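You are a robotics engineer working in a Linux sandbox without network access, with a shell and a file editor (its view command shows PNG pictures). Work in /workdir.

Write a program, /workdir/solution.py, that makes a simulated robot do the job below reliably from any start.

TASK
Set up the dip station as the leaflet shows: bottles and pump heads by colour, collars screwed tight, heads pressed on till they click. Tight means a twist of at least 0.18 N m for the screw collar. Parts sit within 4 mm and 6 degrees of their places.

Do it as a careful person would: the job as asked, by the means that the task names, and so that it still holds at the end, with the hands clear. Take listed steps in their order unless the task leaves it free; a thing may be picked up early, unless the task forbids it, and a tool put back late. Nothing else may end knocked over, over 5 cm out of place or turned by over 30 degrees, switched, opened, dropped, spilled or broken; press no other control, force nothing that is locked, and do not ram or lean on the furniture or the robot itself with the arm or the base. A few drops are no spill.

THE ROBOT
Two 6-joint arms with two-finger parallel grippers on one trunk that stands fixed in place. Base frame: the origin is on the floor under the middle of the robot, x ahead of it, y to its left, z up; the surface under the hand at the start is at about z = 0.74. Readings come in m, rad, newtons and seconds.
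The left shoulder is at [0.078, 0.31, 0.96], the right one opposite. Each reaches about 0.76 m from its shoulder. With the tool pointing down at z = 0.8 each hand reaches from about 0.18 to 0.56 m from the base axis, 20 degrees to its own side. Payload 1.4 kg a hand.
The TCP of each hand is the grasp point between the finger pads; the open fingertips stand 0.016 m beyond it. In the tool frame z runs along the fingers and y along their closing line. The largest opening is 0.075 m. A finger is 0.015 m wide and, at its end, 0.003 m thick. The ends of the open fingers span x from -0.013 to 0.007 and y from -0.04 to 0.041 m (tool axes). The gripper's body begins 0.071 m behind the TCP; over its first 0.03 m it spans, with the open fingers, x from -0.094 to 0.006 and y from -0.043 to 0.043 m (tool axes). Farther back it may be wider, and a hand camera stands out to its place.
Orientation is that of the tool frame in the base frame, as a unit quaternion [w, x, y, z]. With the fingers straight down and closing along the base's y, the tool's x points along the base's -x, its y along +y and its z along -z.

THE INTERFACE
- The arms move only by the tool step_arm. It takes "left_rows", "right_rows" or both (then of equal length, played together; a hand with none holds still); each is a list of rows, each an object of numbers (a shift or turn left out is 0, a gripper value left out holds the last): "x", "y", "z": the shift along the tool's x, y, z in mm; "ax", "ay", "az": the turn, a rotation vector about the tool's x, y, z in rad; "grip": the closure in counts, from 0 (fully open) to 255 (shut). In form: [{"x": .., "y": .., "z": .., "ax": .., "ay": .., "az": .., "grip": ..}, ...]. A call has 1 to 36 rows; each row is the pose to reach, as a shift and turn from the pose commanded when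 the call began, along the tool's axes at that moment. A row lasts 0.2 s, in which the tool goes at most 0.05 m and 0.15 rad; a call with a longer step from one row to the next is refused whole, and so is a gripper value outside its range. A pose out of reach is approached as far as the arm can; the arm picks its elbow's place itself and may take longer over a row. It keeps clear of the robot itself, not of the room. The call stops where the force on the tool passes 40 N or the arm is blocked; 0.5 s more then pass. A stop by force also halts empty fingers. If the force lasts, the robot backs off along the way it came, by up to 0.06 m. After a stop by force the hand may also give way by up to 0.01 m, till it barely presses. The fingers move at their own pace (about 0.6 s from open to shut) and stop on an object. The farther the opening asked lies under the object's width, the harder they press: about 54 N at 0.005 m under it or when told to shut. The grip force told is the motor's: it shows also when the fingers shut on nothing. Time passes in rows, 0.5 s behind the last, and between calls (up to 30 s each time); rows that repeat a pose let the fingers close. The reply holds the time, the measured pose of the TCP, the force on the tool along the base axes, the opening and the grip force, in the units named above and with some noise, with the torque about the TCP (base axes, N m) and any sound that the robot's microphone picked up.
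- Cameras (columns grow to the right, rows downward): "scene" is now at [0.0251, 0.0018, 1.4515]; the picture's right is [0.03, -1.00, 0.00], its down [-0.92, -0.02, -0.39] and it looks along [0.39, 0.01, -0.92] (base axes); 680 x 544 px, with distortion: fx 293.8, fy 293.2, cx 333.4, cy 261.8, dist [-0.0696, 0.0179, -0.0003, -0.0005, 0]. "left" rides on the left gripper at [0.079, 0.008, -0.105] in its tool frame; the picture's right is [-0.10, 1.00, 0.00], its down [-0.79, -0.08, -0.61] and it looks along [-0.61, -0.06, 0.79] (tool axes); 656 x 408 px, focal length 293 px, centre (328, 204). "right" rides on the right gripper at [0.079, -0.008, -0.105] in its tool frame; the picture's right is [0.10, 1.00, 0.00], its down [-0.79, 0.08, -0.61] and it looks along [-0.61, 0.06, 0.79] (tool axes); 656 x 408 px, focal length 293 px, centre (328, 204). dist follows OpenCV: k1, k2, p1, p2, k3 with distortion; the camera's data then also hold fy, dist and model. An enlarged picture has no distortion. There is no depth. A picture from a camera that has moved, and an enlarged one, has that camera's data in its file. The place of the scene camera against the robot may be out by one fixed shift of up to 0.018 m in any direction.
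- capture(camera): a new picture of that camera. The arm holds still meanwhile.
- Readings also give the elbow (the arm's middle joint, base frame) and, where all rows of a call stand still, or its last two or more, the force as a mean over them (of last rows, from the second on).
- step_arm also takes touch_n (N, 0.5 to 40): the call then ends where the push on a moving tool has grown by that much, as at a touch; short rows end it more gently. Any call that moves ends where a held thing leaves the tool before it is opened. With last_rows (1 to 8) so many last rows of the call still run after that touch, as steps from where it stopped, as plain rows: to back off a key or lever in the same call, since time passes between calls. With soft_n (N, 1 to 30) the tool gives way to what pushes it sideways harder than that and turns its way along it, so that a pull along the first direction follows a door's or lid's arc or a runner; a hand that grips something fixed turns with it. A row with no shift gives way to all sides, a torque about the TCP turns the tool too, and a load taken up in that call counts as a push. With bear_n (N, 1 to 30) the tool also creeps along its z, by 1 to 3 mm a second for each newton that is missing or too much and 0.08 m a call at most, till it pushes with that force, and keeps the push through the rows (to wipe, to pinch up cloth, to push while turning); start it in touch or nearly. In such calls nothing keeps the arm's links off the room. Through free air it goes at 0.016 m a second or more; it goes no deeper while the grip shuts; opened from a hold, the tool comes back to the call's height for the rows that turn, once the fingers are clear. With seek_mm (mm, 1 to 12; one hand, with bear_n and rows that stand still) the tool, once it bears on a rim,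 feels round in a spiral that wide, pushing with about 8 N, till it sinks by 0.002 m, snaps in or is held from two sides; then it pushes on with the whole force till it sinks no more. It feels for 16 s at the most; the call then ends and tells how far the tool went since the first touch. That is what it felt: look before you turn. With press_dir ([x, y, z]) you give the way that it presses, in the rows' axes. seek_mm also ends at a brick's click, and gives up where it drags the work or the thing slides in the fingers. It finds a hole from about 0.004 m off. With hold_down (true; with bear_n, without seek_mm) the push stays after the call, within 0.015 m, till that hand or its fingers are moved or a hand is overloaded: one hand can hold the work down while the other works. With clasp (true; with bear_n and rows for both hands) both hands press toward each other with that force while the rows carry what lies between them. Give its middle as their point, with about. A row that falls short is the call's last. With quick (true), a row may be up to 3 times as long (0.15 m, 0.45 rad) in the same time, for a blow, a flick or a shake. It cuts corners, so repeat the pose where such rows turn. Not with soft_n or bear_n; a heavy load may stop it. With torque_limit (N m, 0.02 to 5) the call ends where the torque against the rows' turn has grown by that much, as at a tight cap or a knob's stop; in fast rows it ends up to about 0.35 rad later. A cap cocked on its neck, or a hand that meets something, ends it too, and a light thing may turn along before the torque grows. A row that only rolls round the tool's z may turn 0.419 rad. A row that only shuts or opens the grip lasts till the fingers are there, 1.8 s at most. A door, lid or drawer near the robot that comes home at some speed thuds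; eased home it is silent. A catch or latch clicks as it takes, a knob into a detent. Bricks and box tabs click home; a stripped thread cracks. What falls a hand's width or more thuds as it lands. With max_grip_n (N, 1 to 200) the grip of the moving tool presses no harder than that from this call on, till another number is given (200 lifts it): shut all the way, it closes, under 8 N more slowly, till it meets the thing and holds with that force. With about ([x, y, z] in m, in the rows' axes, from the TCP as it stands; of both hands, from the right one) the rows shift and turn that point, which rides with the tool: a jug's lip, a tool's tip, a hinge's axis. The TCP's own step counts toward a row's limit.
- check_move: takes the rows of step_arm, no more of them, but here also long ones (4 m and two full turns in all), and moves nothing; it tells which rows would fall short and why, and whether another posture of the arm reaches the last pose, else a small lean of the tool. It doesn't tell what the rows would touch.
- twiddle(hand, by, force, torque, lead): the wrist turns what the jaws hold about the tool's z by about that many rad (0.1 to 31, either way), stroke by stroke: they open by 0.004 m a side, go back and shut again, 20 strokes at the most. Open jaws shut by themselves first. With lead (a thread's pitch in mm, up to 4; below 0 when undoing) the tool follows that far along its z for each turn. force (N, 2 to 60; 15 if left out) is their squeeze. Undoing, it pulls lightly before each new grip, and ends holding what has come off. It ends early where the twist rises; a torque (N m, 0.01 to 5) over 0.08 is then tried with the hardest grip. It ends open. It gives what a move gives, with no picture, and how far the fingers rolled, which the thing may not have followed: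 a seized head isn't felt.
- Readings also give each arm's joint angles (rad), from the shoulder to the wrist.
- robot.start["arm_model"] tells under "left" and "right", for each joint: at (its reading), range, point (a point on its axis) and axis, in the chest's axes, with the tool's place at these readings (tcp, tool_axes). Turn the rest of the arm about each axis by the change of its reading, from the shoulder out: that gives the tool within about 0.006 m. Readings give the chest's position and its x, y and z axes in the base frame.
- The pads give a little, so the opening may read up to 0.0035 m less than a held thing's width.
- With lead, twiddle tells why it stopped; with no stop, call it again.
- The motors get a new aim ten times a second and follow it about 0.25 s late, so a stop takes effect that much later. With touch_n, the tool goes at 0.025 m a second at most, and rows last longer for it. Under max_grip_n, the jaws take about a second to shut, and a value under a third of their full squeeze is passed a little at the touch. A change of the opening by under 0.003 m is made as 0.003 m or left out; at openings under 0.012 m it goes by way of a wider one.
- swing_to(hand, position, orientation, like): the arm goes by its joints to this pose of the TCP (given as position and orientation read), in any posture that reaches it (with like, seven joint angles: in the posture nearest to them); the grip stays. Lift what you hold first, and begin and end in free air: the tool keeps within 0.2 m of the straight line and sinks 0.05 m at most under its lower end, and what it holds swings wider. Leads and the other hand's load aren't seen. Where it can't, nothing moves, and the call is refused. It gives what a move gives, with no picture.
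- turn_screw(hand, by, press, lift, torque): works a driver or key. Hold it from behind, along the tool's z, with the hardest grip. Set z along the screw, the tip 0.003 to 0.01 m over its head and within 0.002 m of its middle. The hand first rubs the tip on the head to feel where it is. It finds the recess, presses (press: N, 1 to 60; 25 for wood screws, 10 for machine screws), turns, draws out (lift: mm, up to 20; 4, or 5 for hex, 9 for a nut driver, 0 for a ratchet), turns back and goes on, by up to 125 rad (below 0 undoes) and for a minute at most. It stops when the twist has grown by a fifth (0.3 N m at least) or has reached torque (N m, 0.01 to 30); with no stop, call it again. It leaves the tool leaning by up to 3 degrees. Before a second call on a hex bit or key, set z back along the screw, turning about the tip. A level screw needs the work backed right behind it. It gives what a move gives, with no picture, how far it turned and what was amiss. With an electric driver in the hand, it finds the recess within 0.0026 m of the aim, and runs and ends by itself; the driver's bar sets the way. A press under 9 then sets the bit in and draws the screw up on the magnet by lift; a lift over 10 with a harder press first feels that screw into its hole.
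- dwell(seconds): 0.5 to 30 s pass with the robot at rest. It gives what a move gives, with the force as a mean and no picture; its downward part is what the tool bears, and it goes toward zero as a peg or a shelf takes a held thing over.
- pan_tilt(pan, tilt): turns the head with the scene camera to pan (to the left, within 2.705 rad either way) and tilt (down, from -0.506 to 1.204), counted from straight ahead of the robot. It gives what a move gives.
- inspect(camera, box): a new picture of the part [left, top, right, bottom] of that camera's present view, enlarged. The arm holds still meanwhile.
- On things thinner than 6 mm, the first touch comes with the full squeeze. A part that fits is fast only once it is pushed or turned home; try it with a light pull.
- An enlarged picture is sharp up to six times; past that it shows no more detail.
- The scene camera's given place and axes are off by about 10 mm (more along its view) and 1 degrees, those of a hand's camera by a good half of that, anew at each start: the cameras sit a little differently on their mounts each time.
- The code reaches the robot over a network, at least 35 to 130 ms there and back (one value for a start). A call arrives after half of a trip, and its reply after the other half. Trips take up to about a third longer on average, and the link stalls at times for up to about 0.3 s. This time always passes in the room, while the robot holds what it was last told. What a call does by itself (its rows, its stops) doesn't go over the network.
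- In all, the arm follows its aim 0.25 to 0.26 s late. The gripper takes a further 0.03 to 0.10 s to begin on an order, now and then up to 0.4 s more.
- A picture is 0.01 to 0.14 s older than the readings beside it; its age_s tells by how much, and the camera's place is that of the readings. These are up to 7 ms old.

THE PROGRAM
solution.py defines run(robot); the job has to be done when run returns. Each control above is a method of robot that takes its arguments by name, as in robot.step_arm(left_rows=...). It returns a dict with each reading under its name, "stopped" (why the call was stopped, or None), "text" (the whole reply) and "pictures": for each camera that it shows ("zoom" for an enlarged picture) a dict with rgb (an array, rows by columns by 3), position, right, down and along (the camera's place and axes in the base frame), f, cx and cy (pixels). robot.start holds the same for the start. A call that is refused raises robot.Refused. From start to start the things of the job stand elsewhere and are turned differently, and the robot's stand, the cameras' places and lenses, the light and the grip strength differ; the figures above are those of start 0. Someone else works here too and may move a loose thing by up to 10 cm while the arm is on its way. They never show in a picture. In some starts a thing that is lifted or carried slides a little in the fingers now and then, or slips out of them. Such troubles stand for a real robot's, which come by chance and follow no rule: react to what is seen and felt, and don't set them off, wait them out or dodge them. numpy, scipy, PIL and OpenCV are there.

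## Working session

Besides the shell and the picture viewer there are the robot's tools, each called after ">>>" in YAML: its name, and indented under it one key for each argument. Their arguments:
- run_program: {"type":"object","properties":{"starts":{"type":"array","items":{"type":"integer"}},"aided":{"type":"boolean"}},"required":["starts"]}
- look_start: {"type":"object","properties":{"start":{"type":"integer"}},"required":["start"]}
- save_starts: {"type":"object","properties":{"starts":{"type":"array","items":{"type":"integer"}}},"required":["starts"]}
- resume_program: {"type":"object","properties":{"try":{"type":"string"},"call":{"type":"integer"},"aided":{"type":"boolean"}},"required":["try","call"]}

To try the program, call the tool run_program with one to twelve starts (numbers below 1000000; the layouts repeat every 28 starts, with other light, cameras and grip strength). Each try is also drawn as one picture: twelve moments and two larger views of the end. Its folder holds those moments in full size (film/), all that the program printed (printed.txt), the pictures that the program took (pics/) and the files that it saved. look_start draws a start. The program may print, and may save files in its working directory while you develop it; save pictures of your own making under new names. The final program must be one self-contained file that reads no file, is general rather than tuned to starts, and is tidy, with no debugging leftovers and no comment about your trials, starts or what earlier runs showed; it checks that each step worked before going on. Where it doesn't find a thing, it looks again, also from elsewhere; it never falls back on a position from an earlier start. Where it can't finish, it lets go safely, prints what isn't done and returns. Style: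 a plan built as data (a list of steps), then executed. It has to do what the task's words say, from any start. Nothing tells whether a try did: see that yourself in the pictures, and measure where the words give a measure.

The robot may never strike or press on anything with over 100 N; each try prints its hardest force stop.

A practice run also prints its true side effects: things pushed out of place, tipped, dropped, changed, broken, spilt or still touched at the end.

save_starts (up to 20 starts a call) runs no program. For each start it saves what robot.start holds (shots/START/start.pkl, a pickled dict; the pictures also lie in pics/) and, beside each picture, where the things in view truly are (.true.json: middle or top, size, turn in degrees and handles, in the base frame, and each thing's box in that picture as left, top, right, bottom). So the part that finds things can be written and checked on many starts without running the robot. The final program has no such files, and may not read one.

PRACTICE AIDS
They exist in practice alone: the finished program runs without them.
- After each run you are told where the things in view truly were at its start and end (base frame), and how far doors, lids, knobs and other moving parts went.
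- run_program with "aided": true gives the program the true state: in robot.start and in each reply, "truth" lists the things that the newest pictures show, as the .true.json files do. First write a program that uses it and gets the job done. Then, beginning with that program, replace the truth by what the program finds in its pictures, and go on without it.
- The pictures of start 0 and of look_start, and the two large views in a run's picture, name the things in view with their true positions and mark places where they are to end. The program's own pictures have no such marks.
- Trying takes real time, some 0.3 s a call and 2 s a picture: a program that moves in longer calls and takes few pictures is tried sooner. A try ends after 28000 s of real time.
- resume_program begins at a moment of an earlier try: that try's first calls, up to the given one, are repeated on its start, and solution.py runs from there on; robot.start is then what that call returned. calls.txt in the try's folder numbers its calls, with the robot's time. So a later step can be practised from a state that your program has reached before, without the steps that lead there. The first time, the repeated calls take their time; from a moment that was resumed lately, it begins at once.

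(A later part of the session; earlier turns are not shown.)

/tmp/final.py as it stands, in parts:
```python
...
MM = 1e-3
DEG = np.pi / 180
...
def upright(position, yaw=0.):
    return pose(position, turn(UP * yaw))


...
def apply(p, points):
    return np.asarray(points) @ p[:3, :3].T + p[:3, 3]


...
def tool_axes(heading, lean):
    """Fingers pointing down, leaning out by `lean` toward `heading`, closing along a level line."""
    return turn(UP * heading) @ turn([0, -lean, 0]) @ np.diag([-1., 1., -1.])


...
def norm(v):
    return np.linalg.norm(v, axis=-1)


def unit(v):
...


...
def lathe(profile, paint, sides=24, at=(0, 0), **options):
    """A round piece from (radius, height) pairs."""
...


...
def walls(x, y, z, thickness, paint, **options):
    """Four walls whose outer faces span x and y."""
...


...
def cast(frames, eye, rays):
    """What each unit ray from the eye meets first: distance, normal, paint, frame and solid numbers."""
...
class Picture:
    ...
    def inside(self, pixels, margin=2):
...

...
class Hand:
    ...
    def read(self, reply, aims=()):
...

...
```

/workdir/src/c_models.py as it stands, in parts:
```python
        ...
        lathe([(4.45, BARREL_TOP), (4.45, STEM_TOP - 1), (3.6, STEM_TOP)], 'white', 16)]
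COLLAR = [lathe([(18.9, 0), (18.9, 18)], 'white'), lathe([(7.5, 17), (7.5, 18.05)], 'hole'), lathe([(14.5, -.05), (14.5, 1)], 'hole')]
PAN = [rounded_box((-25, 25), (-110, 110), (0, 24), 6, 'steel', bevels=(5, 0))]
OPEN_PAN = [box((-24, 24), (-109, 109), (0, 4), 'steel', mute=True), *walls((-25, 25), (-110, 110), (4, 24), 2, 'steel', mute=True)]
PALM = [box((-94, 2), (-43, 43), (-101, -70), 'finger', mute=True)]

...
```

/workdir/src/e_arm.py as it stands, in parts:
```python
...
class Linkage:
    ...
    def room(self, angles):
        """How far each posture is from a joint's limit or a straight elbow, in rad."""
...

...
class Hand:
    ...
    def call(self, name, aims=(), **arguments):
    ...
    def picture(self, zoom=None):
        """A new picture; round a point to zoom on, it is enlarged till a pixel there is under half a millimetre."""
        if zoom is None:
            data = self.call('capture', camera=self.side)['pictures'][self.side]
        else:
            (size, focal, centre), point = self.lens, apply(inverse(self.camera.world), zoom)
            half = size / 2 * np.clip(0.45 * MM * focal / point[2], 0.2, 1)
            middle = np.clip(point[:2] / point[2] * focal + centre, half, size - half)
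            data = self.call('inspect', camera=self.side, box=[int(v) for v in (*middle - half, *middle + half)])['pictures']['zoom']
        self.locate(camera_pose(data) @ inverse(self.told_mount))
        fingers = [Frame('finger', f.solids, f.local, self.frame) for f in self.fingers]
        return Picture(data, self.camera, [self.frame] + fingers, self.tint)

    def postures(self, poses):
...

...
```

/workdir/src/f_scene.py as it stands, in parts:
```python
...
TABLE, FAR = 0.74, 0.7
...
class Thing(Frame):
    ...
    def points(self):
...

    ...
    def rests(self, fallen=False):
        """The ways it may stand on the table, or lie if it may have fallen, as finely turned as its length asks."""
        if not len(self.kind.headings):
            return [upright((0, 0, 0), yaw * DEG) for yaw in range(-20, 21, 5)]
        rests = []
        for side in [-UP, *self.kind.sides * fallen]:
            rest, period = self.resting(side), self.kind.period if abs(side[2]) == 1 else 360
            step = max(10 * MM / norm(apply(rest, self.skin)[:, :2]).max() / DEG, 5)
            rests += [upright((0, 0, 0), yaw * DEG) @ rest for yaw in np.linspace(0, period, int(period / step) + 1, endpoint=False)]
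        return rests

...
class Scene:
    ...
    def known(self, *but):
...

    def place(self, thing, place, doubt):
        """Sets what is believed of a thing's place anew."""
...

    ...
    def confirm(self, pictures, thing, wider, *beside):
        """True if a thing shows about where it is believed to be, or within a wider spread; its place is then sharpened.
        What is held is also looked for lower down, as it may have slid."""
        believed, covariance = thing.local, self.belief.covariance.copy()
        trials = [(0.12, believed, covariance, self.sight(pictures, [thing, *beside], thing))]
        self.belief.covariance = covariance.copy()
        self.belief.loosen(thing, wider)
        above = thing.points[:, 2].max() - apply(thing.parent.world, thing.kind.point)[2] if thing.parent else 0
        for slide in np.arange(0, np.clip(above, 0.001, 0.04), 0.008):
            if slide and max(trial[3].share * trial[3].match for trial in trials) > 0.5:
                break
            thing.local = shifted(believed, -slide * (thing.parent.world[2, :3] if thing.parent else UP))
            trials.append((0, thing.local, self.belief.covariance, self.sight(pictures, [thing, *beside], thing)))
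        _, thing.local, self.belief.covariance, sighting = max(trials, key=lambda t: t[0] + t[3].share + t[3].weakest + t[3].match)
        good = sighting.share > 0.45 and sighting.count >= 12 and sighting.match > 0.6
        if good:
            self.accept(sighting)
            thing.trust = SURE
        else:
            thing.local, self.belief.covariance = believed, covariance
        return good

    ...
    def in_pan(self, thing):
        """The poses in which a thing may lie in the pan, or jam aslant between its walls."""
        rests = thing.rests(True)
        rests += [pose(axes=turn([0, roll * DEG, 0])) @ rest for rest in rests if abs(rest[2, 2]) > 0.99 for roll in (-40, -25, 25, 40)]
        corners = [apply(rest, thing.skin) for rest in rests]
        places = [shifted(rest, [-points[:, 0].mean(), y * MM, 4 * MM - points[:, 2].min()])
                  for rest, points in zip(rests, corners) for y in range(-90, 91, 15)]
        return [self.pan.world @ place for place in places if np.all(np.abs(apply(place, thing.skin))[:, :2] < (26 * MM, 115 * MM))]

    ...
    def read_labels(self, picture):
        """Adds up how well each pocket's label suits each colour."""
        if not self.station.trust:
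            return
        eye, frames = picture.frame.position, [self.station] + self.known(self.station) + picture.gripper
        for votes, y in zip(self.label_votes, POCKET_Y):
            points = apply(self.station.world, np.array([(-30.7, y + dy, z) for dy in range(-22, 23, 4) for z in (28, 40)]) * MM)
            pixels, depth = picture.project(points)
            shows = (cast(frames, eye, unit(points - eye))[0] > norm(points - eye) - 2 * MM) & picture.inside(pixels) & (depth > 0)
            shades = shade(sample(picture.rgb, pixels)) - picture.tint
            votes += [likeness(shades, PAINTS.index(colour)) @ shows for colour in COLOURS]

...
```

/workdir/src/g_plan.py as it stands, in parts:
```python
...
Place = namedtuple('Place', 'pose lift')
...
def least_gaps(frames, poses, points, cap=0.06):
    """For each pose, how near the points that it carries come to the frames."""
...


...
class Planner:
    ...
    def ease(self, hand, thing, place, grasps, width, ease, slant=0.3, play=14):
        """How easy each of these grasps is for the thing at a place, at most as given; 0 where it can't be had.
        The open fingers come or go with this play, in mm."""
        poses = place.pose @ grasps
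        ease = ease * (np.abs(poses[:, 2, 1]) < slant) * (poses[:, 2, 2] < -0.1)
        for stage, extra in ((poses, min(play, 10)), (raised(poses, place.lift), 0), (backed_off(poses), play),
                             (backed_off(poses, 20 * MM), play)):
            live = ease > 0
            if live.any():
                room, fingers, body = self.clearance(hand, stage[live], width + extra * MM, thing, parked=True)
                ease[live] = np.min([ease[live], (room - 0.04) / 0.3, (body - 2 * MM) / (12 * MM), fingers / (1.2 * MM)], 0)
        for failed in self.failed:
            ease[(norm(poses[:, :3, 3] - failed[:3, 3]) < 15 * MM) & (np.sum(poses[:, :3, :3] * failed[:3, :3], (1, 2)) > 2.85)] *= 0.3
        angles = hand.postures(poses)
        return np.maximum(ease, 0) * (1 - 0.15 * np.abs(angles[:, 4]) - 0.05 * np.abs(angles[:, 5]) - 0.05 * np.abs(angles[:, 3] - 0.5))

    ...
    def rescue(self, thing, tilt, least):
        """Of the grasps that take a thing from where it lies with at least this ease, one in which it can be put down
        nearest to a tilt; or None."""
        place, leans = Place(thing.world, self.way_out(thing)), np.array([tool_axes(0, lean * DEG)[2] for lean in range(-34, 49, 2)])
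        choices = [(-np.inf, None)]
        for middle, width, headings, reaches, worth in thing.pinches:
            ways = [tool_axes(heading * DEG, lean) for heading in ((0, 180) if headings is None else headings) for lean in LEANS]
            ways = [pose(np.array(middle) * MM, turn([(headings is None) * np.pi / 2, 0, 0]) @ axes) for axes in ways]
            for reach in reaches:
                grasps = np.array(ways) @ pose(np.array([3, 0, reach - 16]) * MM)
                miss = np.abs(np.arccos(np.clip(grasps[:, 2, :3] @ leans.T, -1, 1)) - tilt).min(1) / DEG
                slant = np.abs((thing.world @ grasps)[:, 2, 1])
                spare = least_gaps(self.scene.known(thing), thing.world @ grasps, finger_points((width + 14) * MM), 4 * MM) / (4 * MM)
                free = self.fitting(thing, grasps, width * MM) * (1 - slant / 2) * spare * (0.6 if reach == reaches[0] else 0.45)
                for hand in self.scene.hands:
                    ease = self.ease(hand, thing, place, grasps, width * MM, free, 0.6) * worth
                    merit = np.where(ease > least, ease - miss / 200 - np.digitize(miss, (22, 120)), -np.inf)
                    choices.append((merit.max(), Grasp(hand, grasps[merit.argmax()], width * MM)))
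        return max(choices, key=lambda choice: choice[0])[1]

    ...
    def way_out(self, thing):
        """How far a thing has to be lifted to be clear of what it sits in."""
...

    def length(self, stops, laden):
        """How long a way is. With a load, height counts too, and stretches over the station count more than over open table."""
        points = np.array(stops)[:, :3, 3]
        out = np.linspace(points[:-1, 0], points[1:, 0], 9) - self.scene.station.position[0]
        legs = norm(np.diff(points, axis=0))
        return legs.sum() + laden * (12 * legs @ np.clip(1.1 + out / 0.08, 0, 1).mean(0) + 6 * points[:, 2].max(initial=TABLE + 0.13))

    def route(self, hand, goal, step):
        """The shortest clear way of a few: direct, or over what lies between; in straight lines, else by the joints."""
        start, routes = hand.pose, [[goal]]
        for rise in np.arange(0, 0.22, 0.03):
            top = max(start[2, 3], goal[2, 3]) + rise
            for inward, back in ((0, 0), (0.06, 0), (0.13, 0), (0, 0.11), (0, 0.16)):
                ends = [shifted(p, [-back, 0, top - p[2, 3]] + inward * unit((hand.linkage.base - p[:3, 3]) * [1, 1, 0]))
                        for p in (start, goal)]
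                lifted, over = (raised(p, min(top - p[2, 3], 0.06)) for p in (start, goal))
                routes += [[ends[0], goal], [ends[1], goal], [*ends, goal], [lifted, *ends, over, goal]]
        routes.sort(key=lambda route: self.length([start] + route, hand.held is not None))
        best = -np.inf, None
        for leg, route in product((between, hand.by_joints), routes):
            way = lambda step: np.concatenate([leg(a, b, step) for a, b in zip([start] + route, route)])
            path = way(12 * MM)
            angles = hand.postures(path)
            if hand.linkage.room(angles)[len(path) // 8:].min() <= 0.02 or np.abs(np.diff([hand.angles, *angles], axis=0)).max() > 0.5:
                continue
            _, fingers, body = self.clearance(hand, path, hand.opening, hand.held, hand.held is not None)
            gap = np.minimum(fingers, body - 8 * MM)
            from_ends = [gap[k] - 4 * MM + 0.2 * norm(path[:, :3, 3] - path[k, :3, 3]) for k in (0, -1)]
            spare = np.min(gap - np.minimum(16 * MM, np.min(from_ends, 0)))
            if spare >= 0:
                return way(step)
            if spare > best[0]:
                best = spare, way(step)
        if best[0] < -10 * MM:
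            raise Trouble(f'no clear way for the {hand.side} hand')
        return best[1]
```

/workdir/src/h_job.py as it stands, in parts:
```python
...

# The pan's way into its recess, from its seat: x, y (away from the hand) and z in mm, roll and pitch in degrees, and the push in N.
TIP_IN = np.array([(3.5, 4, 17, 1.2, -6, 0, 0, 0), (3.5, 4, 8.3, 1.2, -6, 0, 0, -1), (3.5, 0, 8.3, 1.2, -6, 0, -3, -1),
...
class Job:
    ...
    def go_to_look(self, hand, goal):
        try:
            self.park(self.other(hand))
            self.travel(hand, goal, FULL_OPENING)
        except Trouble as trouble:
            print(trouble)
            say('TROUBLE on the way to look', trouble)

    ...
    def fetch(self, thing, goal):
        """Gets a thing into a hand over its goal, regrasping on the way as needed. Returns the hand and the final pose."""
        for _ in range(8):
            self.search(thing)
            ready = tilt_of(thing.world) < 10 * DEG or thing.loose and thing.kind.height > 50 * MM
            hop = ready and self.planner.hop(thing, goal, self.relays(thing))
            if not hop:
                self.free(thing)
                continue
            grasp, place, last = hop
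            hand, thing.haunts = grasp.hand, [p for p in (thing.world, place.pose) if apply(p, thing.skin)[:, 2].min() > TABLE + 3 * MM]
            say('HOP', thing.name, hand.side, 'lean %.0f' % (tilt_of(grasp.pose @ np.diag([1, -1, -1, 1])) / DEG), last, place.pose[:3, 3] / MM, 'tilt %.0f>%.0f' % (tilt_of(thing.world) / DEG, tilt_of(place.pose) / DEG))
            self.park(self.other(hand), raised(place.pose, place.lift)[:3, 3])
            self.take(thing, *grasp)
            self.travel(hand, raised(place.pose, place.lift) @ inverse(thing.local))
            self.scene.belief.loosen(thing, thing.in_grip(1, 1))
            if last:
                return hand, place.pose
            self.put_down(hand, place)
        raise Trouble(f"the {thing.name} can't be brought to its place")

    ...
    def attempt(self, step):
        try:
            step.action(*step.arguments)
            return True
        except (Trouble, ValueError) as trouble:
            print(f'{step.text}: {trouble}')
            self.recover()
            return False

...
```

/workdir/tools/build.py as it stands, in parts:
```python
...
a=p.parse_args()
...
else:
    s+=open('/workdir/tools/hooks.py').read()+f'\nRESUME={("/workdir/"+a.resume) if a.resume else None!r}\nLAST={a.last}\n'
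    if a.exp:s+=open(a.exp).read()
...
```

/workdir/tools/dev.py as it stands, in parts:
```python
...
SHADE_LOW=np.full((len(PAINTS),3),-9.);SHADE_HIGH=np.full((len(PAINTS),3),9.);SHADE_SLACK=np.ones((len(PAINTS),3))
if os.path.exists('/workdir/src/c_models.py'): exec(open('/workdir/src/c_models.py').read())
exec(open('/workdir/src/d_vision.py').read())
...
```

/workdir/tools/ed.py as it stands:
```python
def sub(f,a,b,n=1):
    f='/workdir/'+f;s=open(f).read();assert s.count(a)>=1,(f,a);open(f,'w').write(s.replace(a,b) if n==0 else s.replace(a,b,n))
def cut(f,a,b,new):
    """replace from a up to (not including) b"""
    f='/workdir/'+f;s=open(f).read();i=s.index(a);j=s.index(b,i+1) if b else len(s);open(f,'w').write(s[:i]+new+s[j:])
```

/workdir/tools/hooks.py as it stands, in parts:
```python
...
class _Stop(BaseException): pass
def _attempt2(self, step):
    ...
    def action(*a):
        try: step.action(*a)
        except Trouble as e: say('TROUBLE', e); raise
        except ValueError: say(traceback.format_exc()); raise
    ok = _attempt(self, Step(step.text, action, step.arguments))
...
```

```bash
cd /workdir && cat > /tmp/e.py <<'E'
exec(open('tools/ed.py').read())
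s=open('src/a_math.py').read()
if not s.startswith('"""'):
    open('src/a_math.py','w').write('''"""Sets up the dip station: the drip pan, then the bottles, pumps, collars and heads, in the leaflet's order.

The parts are found by fitting their shapes to the edges in the hand cameras' pictures. The same fits keep correcting what is
believed of the soft arms, so that each part is lined up with its seat by sight and then put home by touch. The job is a list
of steps (Job.plan); each checks its own result, and one that fails leaves the hands empty and is tried again.
"""
'''+s)
sub('src/h_job.py','''        try:
            step.action(*step.arguments)
            return True
        except (Trouble, ValueError) as trouble:''','''        """Returns whether a step worked. Whatever goes wrong in it, the hands end empty."""
        try:
            step.action(*step.arguments)
            return True
        except Exception as trouble:''')
sub('src/h_job.py','''                    break
                except Trouble as trouble:
                    print(trouble)''','''                    break
                except Exception as trouble:
                    print(trouble)''')
sub('tools/hooks.py','except ValueError: say','except Exception: say')
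E
python /tmp/e.py; python tools/build.py --final --out /tmp/final.py; cat > tools/lint.py <<'E'
import ast,sys,re
src=open(sys.argv[1]).read();t=ast.parse(src)
for i,l in enumerate(src.split('\n'),1):
    if len(l)>130:print('LONG',i,len(l),l.strip()[:60])
for f in ast.walk(t):
    if isinstance(f,ast.FunctionDef):
        st={n.id for n in ast.walk(f) if isinstance(n,ast.Name) and isinstance(n.ctx,ast.Store)}|{a.arg for a in f.args.args}
        ld={n.id for n in ast.walk(f) if isinstance(n,ast.Name) and isinstance(n.ctx,ast.Load)}
        u=st-ld-{'_','self'}
        if u:print('UNUSED',f.name,u)
names=set(re.findall(r'^\s*(?:def|class) (\w+)',src,re.M))|{n.id for s in t.body if isinstance(s,ast.Assign) for x in s.targets for n in ast.walk(x) if isinstance(n,ast.Name)}|{a.asname or a.name for s in t.body if isinstance(s,(ast.Import,ast.ImportFrom)) for a in s.names}|set(re.findall(r'self\.(\w+)',src))
for n in names:
    if len(re.findall(r'\b'+n+r'\b',src))<2:print('ONCE',n)
attrs_ld={n.attr for n in ast.walk(t) if isinstance(n,ast.Attribute) and isinstance(n.ctx,ast.Load)}
print('never read',{n.attr for n in ast.walk(t) if isinstance(n,ast.Attribute) and isinstance(n.ctx,ast.Store)}-attrs_ld)
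import builtins
alln={n.id for n in ast.walk(t) if isinstance(n,ast.Name) and isinstance(n.ctx,ast.Store)}|{a.arg for n in ast.walk(t) if isinstance(n,ast.arguments) for a in n.args+n.kwonlyargs+[x for x in(n.vararg,n.kwarg) if x]}|names|{h.name for h in ast.walk(t) if isinstance(h,ast.ExceptHandler)}
print('undefined',{n.id for n in ast.walk(t) if isinstance(n,ast.Name)}-alln-set(dir(builtins)))
E
python tools/lint.py /tmp/final.py
```

```text
2190 lines
LONG 263 134 COLLAR = [lathe([(18.9, 0), (18.9, 18)], 'white'), lathe([(7
LONG 265 132 OPEN_PAN = [box((-24, 24), (-109, 109), (0, 4), 'steel', mut
LONG 925 133 data = self.call('inspect', camera=self.side, box=[int(v) fo
LONG 1113 133 rests += [upright((0, 0, 0), yaw * DEG) @ rest for yaw in np
LONG 1227 131 _, thing.local, self.belief.covariance, sighting = max(trial
LONG 1287 136 rests += [pose(axes=turn([0, roll * DEG, 0])) @ rest for res
LONG 1291 132 return [self.pan.world @ place for place in places if np.all
LONG 1347 131 shows = (cast(frames, eye, unit(points - eye))[0] > norm(poi
LONG 1480 135 ease[(norm(poses[:, :3, 3] - failed[:3, 3]) < 15 * MM) & (np
LONG 1482 136 return np.maximum(ease, 0) * (1 - 0.15 * np.abs(angles[:, 4]
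LONG 1517 133 place, leans = Place(thing.world, self.way_out(thing)), np.a
LONG 1526 134 spare = least_gaps(self.scene.known(thing), thing.world @ gr
LONG 1607 134 return legs.sum() + laden * (12 * legs @ np.clip(1.1 + out /
LONG 1625 135 if hand.linkage.room(angles)[len(path) // 8:].min() <= 0.02 
LONG 1644 132 # The pan's way into its recess, from its seat: x, y (away f
LONG 1884 136 hand, thing.haunts = grasp.hand, [p for p in (thing.world, p
UNUSED read_labels {'votes'}
never read set()
undefined set()
```

```bash
cd /workdir && cp -r src /tmp/src_059 && cat > /tmp/e.py <<'E'
exec(open('tools/ed.py').read())
sub('src/c_models.py',"lathe([(7.5, 17), (7.5, 18.05)], 'hole'), lathe(","lathe([(7.5, 17), (7.5, 18.05)], 'hole'),\n          lathe(")
sub('src/c_models.py',"'steel', mute=True), *walls(","'steel', mute=True),\n            *walls(")
sub('src/e_arm.py',"""            data = self.call('inspect', camera=self.side, box=[int(v) for v in (*middle - half, *middle + half)])['pictures']['zoom']""",
"""            part = [int(v) for v in (*middle - half, *middle + half)]
            data = self.call('inspect', camera=self.side, box=part)['pictures']['zoom']""")
sub('src/f_scene.py',"""            rests += [upright((0, 0, 0), yaw * DEG) @ rest for yaw in np.linspace(0, period, int(period / step) + 1, endpoint=False)]""",
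"""            yaws = np.linspace(0, period, int(period / step) + 1, endpoint=False)
            rests += [upright((0, 0, 0), yaw * DEG) @ rest for yaw in yaws]""")
sub('src/f_scene.py',"""        _, thing.local, self.belief.covariance, sighting = max(trials, key=lambda t: t[0] + t[3].share + t[3].weakest + t[3].match)""",
"""        merit = lambda trial: trial[0] + trial[3].share + trial[3].weakest + trial[3].match
        _, thing.local, self.belief.covariance, sighting = max(trials, key=merit)""")
sub('src/f_scene.py',"""for rest in rests if abs(rest[2, 2]) > 0.99 for roll in""","""for rest in rests if abs(rest[2, 2]) > 0.99
                  for roll in""")
sub('src/f_scene.py',"""        return [self.pan.world @ place for place in places if np.all(np.abs(apply(place, thing.skin))[:, :2] < (26 * MM, 115 * MM))]""",
"""        fits = lambda place: np.all(np.abs(apply(place, thing.skin))[:, :2] < (26 * MM, 115 * MM))
        return [self.pan.world @ place for place in places if fits(place)]""")
sub('src/f_scene.py',"""            shows = (cast(frames, eye, unit(points - eye))[0] > norm(points - eye) - 2 * MM) & picture.inside(pixels) & (depth > 0)""",
"""            unhidden = cast(frames, eye, unit(points - eye))[0] > norm(points - eye) - 2 * MM
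            shows = unhidden & picture.inside(pixels) & (depth > 0)""")
sub('src/g_plan.py',"""            ease[(norm(poses[:, :3, 3] - failed[:3, 3]) < 15 * MM) & (np.sum(poses[:, :3, :3] * failed[:3, :3], (1, 2)) > 2.85)] *= 0.3
        angles = hand.postures(poses)
        return np.maximum(ease, 0) * (1 - 0.15 * np.abs(angles[:, 4]) - 0.05 * np.abs(angles[:, 5]) - 0.05 * np.abs(angles[:, 3] - 0.5))""",
"""            alike = np.sum(poses[:, :3, :3] * failed[:3, :3], (1, 2)) > 2.85
            ease[alike & (norm(poses[:, :3, 3] - failed[:3, 3]) < 15 * MM)] *= 0.3
        wrist_strain = np.abs(hand.postures(poses)[:, 3:] - [0.5, 0, 0]) @ [0.05, 0.15, 0.05]
        return np.maximum(ease, 0) * (1 - wrist_strain)""")
sub('src/g_plan.py',"""        place, leans = Place(thing.world, self.way_out(thing)), np.array([tool_axes(0, lean * DEG)[2] for lean in range(-34, 49, 2)])
        choices = [(-np.inf, None)]""","""        place, known, choices = Place(thing.world, self.way_out(thing)), self.scene.known(thing), [(-np.inf, None)]
        leans = np.array([tool_axes(0, lean * DEG)[2] for lean in range(-34, 49, 2)])""")
sub('src/g_plan.py',"spare = least_gaps(self.scene.known(thing), thing.world @ grasps,","spare = least_gaps(known, thing.world @ grasps,")
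sub('src/g_plan.py',"""        return legs.sum() + laden * (12 * legs @ np.clip(1.1 + out / 0.08, 0, 1).mean(0) + 6 * points[:, 2].max(initial=TABLE + 0.13))""",
"""        over_station = legs @ np.clip(1.1 + out / 0.08, 0, 1).mean(0)
        return legs.sum() + laden * (12 * over_station + 6 * points[:, 2].max(initial=TABLE + 0.13))""")
sub('src/g_plan.py',"""            if hand.linkage.room(angles)[len(path) // 8:].min() <= 0.02 or np.abs(np.diff([hand.angles, *angles], axis=0)).max() > 0.5:""",
"""            jump = np.abs(np.diff([hand.angles, *angles], axis=0)).max()
            if hand.linkage.room(angles)[len(path) // 8:].min() <= 0.02 or jump > 0.5:""")
sub('src/h_job.py',"""# The pan's way into its recess, from its seat: x, y (away from the hand) and z in mm, roll and pitch in degrees, and the push in N.""",
"""# The pan's way into its recess, counted from its seat:
# x, y (away from the hand) and z in mm, roll and pitch in degrees, and the push in N.""")
sub('src/h_job.py',"""            hand, thing.haunts = grasp.hand, [p for p in (thing.world, place.pose) if apply(p, thing.skin)[:, 2].min() > TABLE + 3 * MM]""",
"""            hand = grasp.hand
            thing.haunts = [p for p in (thing.world, place.pose) if apply(p, thing.skin)[:, 2].min() > TABLE + 3 * MM]""")
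E
python /tmp/e.py; python tools/build.py --final --out /tmp/final.py; python tools/lint.py /tmp/final.py; cat tools/dry.py | head -40; grep -n "print(" /tmp/final.py; grep -n "#" /tmp/final.py | grep -v -- "-----"
```

```text
2203 lines
UNUSED read_labels {'votes'}
never read set()
undefined set()
"""kinematic dry run: ideal robot, no vision"""
exec(open('/workdir/tools/offline.py').read())
class Fake:
    def __init__(s,job):s.job=job;s.t=0;s.calls=0;s.turn={};s.verbose=False
def _dry_play(self,aims,opening=None,**o):
    F=DEV['fake'];F.t+=.2*len(aims)+.6;F.calls+=1;stopped=None;text=''
    P=self.linkage.reach(np.array([self.aim,*aims]))[0]
    if 'torque_limit' in o:
        F.turn[0]=F.turn.get(0,0)+1
        if F.turn[0]%8==0:stopped='the torque grew'
    self.torque=np.array([0,0,.7 if sys._getframe(2).f_code.co_name=='twist_home' else 0])
    self.aim=aims[-1];self.readings=self.angles=np.clip(self.angles,self.aim-FRICTION-BACKLASH,self.aim+FRICTION+BACKLASH)
    self.frame.local=nudged(self.linkage.true_poses(self.angles[None],self.calibration)[0],self.slack)
    if 'touch_n' in o and self.held:self.frame.local=raised(self.pose,3*MM);self.aim=self.readings=self.angles=self.postures([nudged(self.pose,-self.slack)])[0]
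    if opening is not None:
        if opening==0:
            t=min(F.job.scene.known(),key=lambda t:norm(apply(t.world,UP*t.kind.height)-self.pose[:3,3]));opening=t.kind.width
        self.opening=opening
        for finger,side in zip(self.fingers,(1,-1)):finger.local=pose([0,side*opening/2,0])
    return dict(stopped=stopped,text='click')
def dry(job):
    DEV['fake']=Fake(job);DEV['job']=job
    Hand.play=_dry_play;Scene.look=lambda s,*a,**k:[None];Scene.confirm=lambda s,p,t,*a,**k:setattr(t,'trust',SURE) or True;globals()['dev_collar']=lambda *a:0
    Hand.press=lambda s,*a:dict(stopped=None,text='click')
    globals()['checkpoint']=lambda *a:None
    globals()['say']=lambda *a:print(*a) if a[0].startswith(('HOP','ARC','TROUBLE')) else None
    return DEV['fake']
_dry0=dry
def dry(job):
    F=_dry0(job);globals()['paint_match']=lambda *a:(1,1,1)
    globals()['say']=lambda *a:print(*a) if a[0].startswith(('HOP','ARC','TROUBLE','RESCUE','RELEASE','Traceback')) else None
    return F
1702:            print(trouble)
1937:                    print(trouble)
2182:            print(f'{step.text}: {trouble}')
2202:        print('not done:', step.text)
270:# A pinch closes on a middle across a width, from some headings or else along the thing's axis; the tips reach past the middle.
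271:# One far from the thing's weight is worth less.
283:# period: the turn after which a thing looks the same. To be fitted, it is pinched across a width, at one height from its top
284:# side and at another from below, from some headings, with its axis through a point of the tool. Fallen, a side is down.
285:# The pan is pinched short of its axis and with little lean, so that the far finger's thick part goes between two pockets.
307:# Each paint's range of redness, blueness and brightness against the grey fingers, and how sharply that range ends.
1376:# Tool places for the left hand, mirrored for the right one: x, y, z over the table, heading and lean in degrees.
1655:# The pan's way into its recess, counted from its seat:
1656:# x, y (away from the hand) and z in mm, roll and pitch in degrees, and the push in N.
```

```bash
cd /workdir && python tools/build.py && df -h /workdir | tail -1 && du -sh runs
```

```text
2369 lines
/dev/vda        252G  9.3G   72G  12% /
7.9G	runs
```

>>> run_program:
  starts: [97,112,113,114,115,116,117,118,119,120]
  aided: true

```text
start 97: the program ran to its end; ended at 1651 s after 902 calls; force stops 0; side effects: none; picture: runs/060_start97/film.png
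truly, at the start (base frame, m): drip pan middle [0.356, 0.122, 0.752], turned -89.0 degrees; red dip bottle middle [0.56, 0.301, 0.801], turned -75.0 degrees; pump middle [0.628, -0.24, 0.826], turned -90.0 degrees; yellow dip bottle middle [0.526, 0.2, 0.801], turned -102.0 degrees; pump middle [0.628, -0.3, 0.826], turned -90.0 degrees; green dip bottle middle [0.53, 0.391, 0.801], turned -41.0 degrees; pump middle [0.628, -0.36, 0.826], turned -90.0 degrees; screw collar middle [0.505, -0.184, 0.749], turned -93.0 degrees; red pump head middle [0.353, -0.21, 0.752], turned 154.0 degrees; screw collar middle [0.561, -0.274, 0.749], turned -81.0 degrees; yellow pump head middle [0.518, -0.444, 0.752], turned -149.0 degrees; screw collar middle [0.512, -0.351, 0.749], turned -72.0 degrees; green pump head middle [0.437, -0.119, 0.752], turned -178.0 degrees
truly, at the end (base frame, m): drip pan middle [0.54, 0.0, 0.758], turned -90.0 degrees; red dip bottle middle [0.608, 0.085, 0.807], turned -90.0 degrees; pump middle [0.607, 0.085, 0.834], turned -63.0 degrees; yellow dip bottle middle [0.608, 0.0, 0.807], turned -90.0 degrees; pump middle [0.608, -0.001, 0.834], turned -70.0 degrees; green dip bottle middle [0.608, -0.085, 0.807], turned -91.0 degrees; pump middle [0.608, -0.085, 0.834], turned -57.0 degrees; screw collar middle [0.608, 0.0, 0.865], turned -112.0 degrees; red pump head middle [0.591, 0.085, 0.912], turned -89.0 degrees; screw collar middle [0.608, -0.085, 0.865], turned -75.0 degrees; yellow pump head middle [0.591, 0.0, 0.912], turned -91.0 degrees; screw collar middle [0.608, 0.085, 0.865], turned -28.0 degrees; green pump head middle [0.591, -0.085, 0.912], turned -90.0 degrees; leaflet middle [0.776, 0.281, 0.873], turned -93.0 degrees
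screw a collar onto the left bottle: the collar isn't where it was
left: 0

start 112: the program ran to its end; ended at 1917 s after 961 calls; force stops 0; side effects: none; picture: runs/060_start112/film.png
truly, at the start (base frame, m): drip pan middle [0.38, 0.172, 0.752], turned -61.0 degrees; red dip bottle middle [0.68, 0.226, 0.801], turned -93.0 degrees; yellow dip bottle middle [0.525, 0.213, 0.801], turned -97.0 degrees; pump middle [0.628, -0.3, 0.826], turned -90.0 degrees; green dip bottle middle [0.627, 0.407, 0.801], turned -46.0 degrees; pump middle [0.628, -0.36, 0.826], turned -90.0 degrees; screw collar middle [0.56, -0.216, 0.749], turned -94.0 degrees; red pump head middle [0.343, -0.15, 0.752], turned 172.0 degrees; screw collar middle [0.484, -0.251, 0.749], turned -95.0 degrees; yellow pump head middle [0.335, -0.29, 0.752], turned -168.0 degrees; screw collar middle [0.56, -0.371, 0.749], turned -85.0 degrees; green pump head middle [0.42, -0.017, 0.752], turned -151.0 degrees
truly, at the end (base frame, m): drip pan middle [0.54, -0.001, 0.758], turned -90.0 degrees; red dip bottle middle [0.607, 0.085, 0.807], turned -90.0 degrees; pump middle [0.607, 0.086, 0.834], turned -76.0 degrees; yellow dip bottle middle [0.608, -0.001, 0.807], turned -90.0 degrees; pump middle [0.608, -0.001, 0.834], turned -50.0 degrees; green dip bottle middle [0.608, -0.085, 0.807], turned -90.0 degrees; pump middle [0.609, -0.085, 0.834], turned -65.0 degrees; screw collar middle [0.607, 0.085, 0.865], turned -80.0 degrees; red pump head middle [0.591, 0.086, 0.912], turned -90.0 degrees; screw collar middle [0.608, -0.085, 0.865], turned -84.0 degrees; yellow pump head middle [0.591, 0.0, 0.912], turned -91.0 degrees; screw collar middle [0.608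, -0.001, 0.865], turned -77.0 degrees; green pump head middle [0.592, -0.085, 0.912], turned -90.0 degrees; leaflet middle [0.848, 0.251, 0.873], turned -87.0 degrees
put the drip pan into its recess: the pan doesn't go in
put the drip pan into its recess: the pan isn't where it was
put the drip pan into its recess: the fingers met something at the pan
left: 0

start 113: the program ran to its end; ended at 1611 s after 802 calls; force stops 0; side effects: none; picture: runs/060_start113/film.png
truly, at the start (base frame, m): drip pan middle [0.398, 0.123, 0.752], turned -114.0 degrees; red dip bottle middle [0.609, 0.307, 0.801], turned -68.0 degrees; pump middle [0.628, -0.24, 0.826], turned -90.0 degrees; yellow dip bottle middle [0.527, 0.228, 0.801], turned -75.0 degrees; pump middle [0.628, -0.3, 0.826], turned -90.0 degrees; green dip bottle middle [0.437, 0.414, 0.801], turned -55.0 degrees; pump middle [0.628, -0.36, 0.826], turned -90.0 degrees; screw collar middle [0.574, -0.196, 0.749], turned -110.0 degrees; red pump head middle [0.306, -0.145, 0.752], turned 164.0 degrees; screw collar middle [0.511, -0.21, 0.749], turned -99.0 degrees; yellow pump head middle [0.468, -0.339, 0.752], turned 160.0 degrees; screw collar middle [0.571, -0.333, 0.749], turned -67.0 degrees; green pump head middle [0.352, -0.053, 0.752], turned -156.0 degrees
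truly, at the end (base frame, m): drip pan middle [0.54, -0.001, 0.758], turned -90.0 degrees; red dip bottle middle [0.608, 0.085, 0.807], turned -90.0 degrees; pump middle [0.608, 0.086, 0.834], turned -61.0 degrees; yellow dip bottle middle [0.608, -0.001, 0.807], turned -90.0 degrees; pump middle [0.608, -0.001, 0.834], turned -69.0 degrees; green dip bottle middle [0.607, -0.085, 0.807], turned -90.0 degrees; pump middle [0.607, -0.086, 0.834], turned -76.0 degrees; screw collar middle [0.608, -0.001, 0.865], turned -116.0 degrees; red pump head middle [0.592, 0.086, 0.912], turned -90.0 degrees; screw collar middle [0.608, 0.085, 0.865], turned -98.0 degrees; yellow pump head middle [0.591, -0.001, 0.912], turned -91.0 degrees; screw collar middle [0.607, -0.085, 0.865], turned -73.0 degrees; green pump head middle [0.591, -0.086, 0.912], turned -90.0 degrees; leaflet middle [0.785, 0.307, 0.873], turned -82.0 degrees
screw a collar onto the right bottle: the collar isn't where it was
left: 0

start 114: the program ran to its end; ended at 1814 s after 924 calls; force stops 0; side effects: none; picture: runs/060_start114/film.png
truly, at the start (base frame, m): drip pan middle [0.362, 0.149, 0.752], turned -72.0 degrees; red dip bottle middle [0.533, 0.301, 0.801], turned -105.0 degrees; pump middle [0.628, -0.24, 0.826], turned -90.0 degrees; yellow dip bottle middle [0.571, 0.2, 0.801], turned -102.0 degrees; pump middle [0.628, -0.3, 0.826], turned -90.0 degrees; green dip bottle middle [0.46, 0.419, 0.801], turned -87.0 degrees; pump middle [0.628, -0.36, 0.826], turned -90.0 degrees; screw collar middle [0.431, -0.076, 0.749], turned -68.0 degrees; red pump head middle [0.352, -0.194, 0.752], turned 152.0 degrees; screw collar middle [0.554, -0.251,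 0.749], turned -76.0 degrees; yellow pump head middle [0.433, -0.328, 0.752], turned 175.0 degrees; screw collar middle [0.53, -0.329, 0.749], turned -89.0 degrees; green pump head middle [0.417, -0.175, 0.752], turned -176.0 degrees
truly, at the end (base frame, m): drip pan middle [0.54, 0.0, 0.758], turned -90.0 degrees; red dip bottle middle [0.608, 0.085, 0.807], turned -90.0 degrees; pump middle [0.607, 0.085, 0.834], turned -54.0 degrees; yellow dip bottle middle [0.608, -0.001, 0.807], turned -90.0 degrees; pump middle [0.608, -0.001, 0.834], turned -55.0 degrees; green dip bottle middle [0.608, -0.085, 0.807], turned -91.0 degrees; pump middle [0.608, -0.085, 0.834], turned -60.0 degrees; screw collar middle [0.608, -0.085, 0.865], turned -106.0 degrees; red pump head middle [0.591, 0.085, 0.912], turned -90.0 degrees; screw collar middle [0.608, -0.001, 0.865], turned -77.0 degrees; yellow pump head middle [0.592, -0.001, 0.912], turned -90.0 degrees; screw collar middle [0.608, 0.085, 0.865], turned -52.0 degrees; green pump head middle [0.591, -0.085, 0.912], turned -90.0 degrees; leaflet middle [0.763, 0.174, 0.873], turned -89.0 degrees
put a pump into the middle bottle: the pump slid in the fingers
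left: 0

start 115: the program ran to its end; ended at 2015 s after 1052 calls; force stops 0; side effects: none; picture: runs/060_start115/film.png
truly, at the start (base frame, m): drip pan middle [0.405, 0.263, 0.752], turned -78.0 degrees; red dip bottle middle [0.645, 0.315, 0.801], turned -88.0 degrees; pump middle [0.628, -0.24, 0.826], turned -90.0 degrees; yellow dip bottle middle [0.535, 0.241, 0.801], turned -68.0 degrees; pump middle [0.628, -0.3, 0.826], turned -90.0 degrees; green dip bottle middle [0.499, 0.411, 0.801], turned -95.0 degrees; pump middle [0.628, -0.36, 0.826], turned -90.0 degrees; screw collar middle [0.525, -0.2, 0.749], turned -119.0 degrees; red pump head middle [0.329, -0.181, 0.752], turned 167.0 degrees; screw collar middle [0.495, -0.274, 0.749], turned -79.0 degrees; yellow pump head middle [0.441, -0.348, 0.752], turned -146.0 degrees; screw collar middle [0.539, -0.37, 0.749], turned -53.0 degrees; green pump head middle [0.342, -0.038, 0.752], turned -168.0 degrees
truly, at the end (base frame, m): drip pan middle [0.54, 0.0, 0.758], turned -90.0 degrees; red dip bottle middle [0.608, 0.085, 0.807], turned -90.0 degrees; pump middle [0.608, 0.085, 0.834], turned -70.0 degrees; yellow dip bottle middle [0.608, 0.0, 0.807], turned -90.0 degrees; pump middle [0.607, 0.0, 0.834], turned -56.0 degrees; green dip bottle middle [0.608, -0.085, 0.807], turned -90.0 degrees; pump middle [0.608, -0.085, 0.834], turned -74.0 degrees; screw collar middle [0.608, -0.085, 0.865], turned -145.0 degrees; red pump head middle [0.592, 0.084, 0.913], turned -89.0 degrees; screw collar middle [0.608, 0.085, 0.865], turned -29.0 degrees; yellow pump head middle [0.591, 0.0, 0.912], turned -90.0 degrees; screw collar middle [0.608, 0.0, 0.865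], turned -38.0 degrees; green pump head middle [0.591, -0.085, 0.912], turned -90.0 degrees
press the head onto the middle pump: the yellow head slipped out of the fingers
left: 0

start 116: the program ran to its end; ended at 1692 s after 926 calls; force stops 0; side effects: none; picture: runs/060_start116/film.png
truly, at the start (base frame, m): drip pan middle [0.376, 0.125, 0.752], turned -66.0 degrees; red dip bottle middle [0.541, 0.3, 0.801], turned -94.0 degrees; pump middle [0.628, -0.24, 0.826], turned -90.0 degrees; yellow dip bottle middle [0.547, 0.222, 0.801], turned -87.0 degrees; pump middle [0.628, -0.3, 0.826], turned -90.0 degrees; green dip bottle middle [0.457, 0.387, 0.801], turned -104.0 degrees; pump middle [0.628, -0.36, 0.826], turned -90.0 degrees; screw collar middle [0.388, -0.084, 0.749], turned -88.0 degrees; red pump head middle [0.357, -0.262, 0.752], turned 178.0 degrees; screw collar middle [0.526, -0.174, 0.749], turned -91.0 degrees; yellow pump head middle [0.413, -0.395, 0.752], turned -175.0 degrees; screw collar middle [0.527, -0.358, 0.749], turned -92.0 degrees; green pump head middle [0.438, -0.21, 0.752], turned -180.0 degrees
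truly, at the end (base frame, m): drip pan middle [0.54, 0.0, 0.758], turned -90.0 degrees; red dip bottle middle [0.608, 0.085, 0.807], turned -90.0 degrees; pump middle [0.609, 0.084, 0.834], turned -70.0 degrees; yellow dip bottle middle [0.607, 0.0, 0.807], turned -90.0 degrees; pump middle [0.607, -0.001, 0.834], turned -53.0 degrees; green dip bottle middle [0.608, -0.085, 0.807], turned -90.0 degrees; pump middle [0.608, -0.085, 0.834], turned -46.0 degrees; screw collar middle [0.608, 0.085, 0.865], turned -81.0 degrees; red pump head middle [0.592, 0.084, 0.912], turned -90.0 degrees; screw collar middle [0.608, -0.085, 0.865], turned -100.0 degrees; yellow pump head middle [0.591, -0.001, 0.912], turned -90.0 degrees; screw collar middle [0.607, 0.0, 0.865], turned -46.0 degrees; green pump head middle [0.591, -0.085, 0.912], turned -90.0 degrees; leaflet middle [0.741, 0.261, 0.873], turned -83.0 degrees
left: 0

start 117: the program ran to its end; ended at 1674 s after 891 calls; force stops 0; side effects: none; picture: runs/060_start117/film.png
truly, at the start (base frame, m): drip pan middle [0.381, 0.24, 0.752], turned -94.0 degrees; red dip bottle middle [0.556, 0.313, 0.801], turned -92.0 degrees; pump middle [0.628, -0.24, 0.826], turned -90.0 degrees; yellow dip bottle middle [0.538, 0.24, 0.801], turned -106.0 degrees; pump middle [0.628, -0.3, 0.826], turned -90.0 degrees; green dip bottle middle [0.471, 0.397, 0.801], turned -76.0 degrees; pump middle [0.628, -0.36, 0.826], turned -90.0 degrees; screw collar middle [0.508, -0.179, 0.749], turned -108.0 degrees; red pump head middle [0.356, -0.151, 0.752], turned 165.0 degrees; screw collar middle [0.562, -0.272, 0.749], turned -104.0 degrees; yellow pump head middle [0.345, -0.252, 0.752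], turned -156.0 degrees; screw collar middle [0.561, -0.377, 0.749], turned -77.0 degrees; green pump head middle [0.442, -0.04, 0.752], turned -141.0 degrees
truly, at the end (base frame, m): drip pan middle [0.541, 0.0, 0.758], turned -90.0 degrees; red dip bottle middle [0.608, 0.085, 0.807], turned -90.0 degrees; pump middle [0.609, 0.084, 0.834], turned -45.0 degrees; yellow dip bottle middle [0.608, 0.0, 0.807], turned -89.0 degrees; pump middle [0.608, -0.001, 0.834], turned -37.0 degrees; green dip bottle middle [0.607, -0.086, 0.807], turned -90.0 degrees; pump middle [0.607, -0.086, 0.834], turned -33.0 degrees; screw collar middle [0.608, 0.085, 0.865], turned -99.0 degrees; red pump head middle [0.592, 0.084, 0.913], turned -90.0 degrees; screw collar middle [0.607, -0.086, 0.865], turned -125.0 degrees; yellow pump head middle [0.592, -0.001, 0.912], turned -90.0 degrees; screw collar middle [0.608, 0.0, 0.865], turned -59.0 degrees; green pump head middle [0.591, -0.085, 0.912], turned -90.0 degrees; leaflet middle [0.745, 0.317, 0.873], turned -84.0 degrees
screw a collar onto the left bottle: the fingers caught on the red bottle
screw a collar onto the middle bottle: the collar isn't where it was
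left: 0

start 118: the program ran to its end; ended at 1524 s after 833 calls; force stops 0; side effects: none; picture: runs/060_start118/film.png
truly, at the start (base frame, m): drip pan middle [0.361, 0.167, 0.752], turned -102.0 degrees; red dip bottle middle [0.657, 0.293, 0.801], turned -74.0 degrees; pump middle [0.628, -0.24, 0.826], turned -90.0 degrees; yellow dip bottle middle [0.532, 0.234, 0.801], turned -101.0 degrees; pump middle [0.628, -0.3, 0.826], turned -90.0 degrees; green dip bottle middle [0.57, 0.38, 0.801], turned -52.0 degrees; pump middle [0.628, -0.36, 0.826], turned -90.0 degrees; screw collar middle [0.403, -0.075, 0.749], turned -93.0 degrees; red pump head middle [0.315, -0.223, 0.752], turned -169.0 degrees; screw collar middle [0.518, -0.213, 0.749], turned -83.0 degrees; yellow pump head middle [0.444, -0.371, 0.752], turned -151.0 degrees; screw collar middle [0.518, -0.298, 0.749], turned -87.0 degrees; green pump head middle [0.409, -0.169, 0.752], turned 177.0 degrees
truly, at the end (base frame, m): drip pan middle [0.54, -0.001, 0.758], turned -90.0 degrees; red dip bottle middle [0.608, 0.084, 0.807], turned -90.0 degrees; pump middle [0.607, 0.084, 0.834], turned -38.0 degrees; yellow dip bottle middle [0.608, 0.0, 0.807], turned -90.0 degrees; pump middle [0.608, -0.001, 0.834], turned -47.0 degrees; green dip bottle middle [0.608, -0.085, 0.807], turned -90.0 degrees; pump middle [0.607, -0.084, 0.834], turned -70.0 degrees; screw collar middle [0.608, 0.084, 0.865], turned -55.0 degrees; red pump head middle [0.591, 0.084, 0.912], turned -90.0 degrees; screw collar middle [0.608, -0.085, 0.865], turned -110.0 degrees; yellow pump head middle [0.592, -0.001, 0.913], turned -90.0 degrees; screw collar middle [0.608,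 0.0, 0.865], turned -68.0 degrees; green pump head middle [0.591, -0.084, 0.912], turned -90.0 degrees; leaflet middle [0.814, 0.266, 0.873], turned -90.0 degrees
left: 0

start 119: the program ran to its end; ended at 1839 s after 996 calls; force stops 0; side effects: none; picture: runs/060_start119/film.png
truly, at the start (base frame, m): drip pan middle [0.411, 0.24, 0.752], turned -121.0 degrees; red dip bottle middle [0.648, 0.204, 0.801], turned -76.0 degrees; pump middle [0.628, -0.24, 0.826], turned -90.0 degrees; yellow dip bottle middle [0.563, 0.221, 0.801], turned -74.0 degrees; pump middle [0.628, -0.3, 0.826], turned -90.0 degrees; green dip bottle middle [0.435, 0.396, 0.801], turned -70.0 degrees; pump middle [0.628, -0.36, 0.826], turned -90.0 degrees; screw collar middle [0.518, -0.212, 0.749], turned -106.0 degrees; red pump head middle [0.4, -0.289, 0.752], turned -173.0 degrees; screw collar middle [0.516, -0.279, 0.749], turned -96.0 degrees; yellow pump head middle [0.443, -0.401, 0.752], turned 163.0 degrees; screw collar middle [0.548, -0.392, 0.749], turned -96.0 degrees; green pump head middle [0.405, -0.052, 0.752], turned -126.0 degrees
truly, at the end (base frame, m): drip pan middle [0.54, 0.0, 0.758], turned -90.0 degrees; red dip bottle middle [0.608, 0.085, 0.807], turned -90.0 degrees; pump middle [0.607, 0.085, 0.834], turned -90.0 degrees; yellow dip bottle middle [0.607, 0.0, 0.807], turned -90.0 degrees; pump middle [0.608, -0.001, 0.834], turned -54.0 degrees; green dip bottle middle [0.608, -0.086, 0.807], turned 180.0 degrees; pump middle [0.608, -0.086, 0.834], turned -50.0 degrees; screw collar middle [0.608, 0.085, 0.865], turned -94.0 degrees; red pump head middle [0.591, 0.085, 0.912], turned -90.0 degrees; screw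 collar middle [0.608, -0.086, 0.865], turned -89.0 degrees; yellow pump head middle [0.591, 0.0, 0.912], turned -91.0 degrees; screw collar middle [0.607, 0.0, 0.865], turned -73.0 degrees; green pump head middle [0.591, -0.085, 0.912], turned -90.0 degrees
press the head onto the middle pump: the yellow head isn't where it was
press the head onto the middle pump: the yellow head isn't where it was
left: 0

start 120: the program ran to its end; ended at 1734 s after 871 calls; force stops 0; side effects: none; picture: runs/060_start120/film.png
truly, at the start (base frame, m): drip pan middle [0.412, 0.22, 0.752], turned -83.0 degrees; red dip bottle middle [0.686, 0.201, 0.801], turned -87.0 degrees; pump middle [0.628, -0.24, 0.826], turned -90.0 degrees; yellow dip bottle middle [0.535, 0.243, 0.801], turned -69.0 degrees; pump middle [0.628, -0.3, 0.826], turned -90.0 degrees; green dip bottle middle [0.584, 0.395, 0.801], turned -70.0 degrees; pump middle [0.628, -0.36, 0.826], turned -90.0 degrees; screw collar middle [0.516, -0.211, 0.749], turned -64.0 degrees; red pump head middle [0.367, -0.214, 0.752], turned -147.0 degrees; screw collar middle [0.538, -0.275, 0.749], turned -88.0 degrees; yellow pump head middle [0.467, -0.4, 0.752], turned 169.0 degrees; screw collar middle [0.555, -0.394, 0.749], turned -90.0 degrees; green pump head middle [0.445, -0.068, 0.752], turned -151.0 degrees
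truly, at the end (base frame, m): drip pan middle [0.54, 0.0, 0.758], turned -90.0 degrees; red dip bottle middle [0.607, 0.085, 0.807], turned -90.0 degrees; pump middle [0.607, 0.085, 0.834], turned -70.0 degrees; yellow dip bottle middle [0.608, 0.0, 0.807], turned -90.0 degrees; pump middle [0.607, -0.001, 0.834], turned -68.0 degrees; green dip bottle middle [0.608, -0.085, 0.807], turned -91.0 degrees; pump middle [0.607, -0.085, 0.834], turned -76.0 degrees; screw collar middle [0.608, 0.0, 0.865], turned -78.0 degrees; red pump head middle [0.591, 0.084, 0.912], turned -90.0 degrees; screw collar middle [0.608, -0.085, 0.865], turned -93.0 degrees; yellow pump head middle [0.591, -0.001, 0.912], turned -90.0 degrees; screw collar middle [0.607, 0.085, 0.865], turned -32.0 degrees; green pump head middle [0.591, -0.085, 0.912], turned -90.0 degrees; leaflet middle [0.843, 0.333, 0.873], turned -92.0 degrees
put the drip pan into its recess: the pan isn't where it was
left: 0
```

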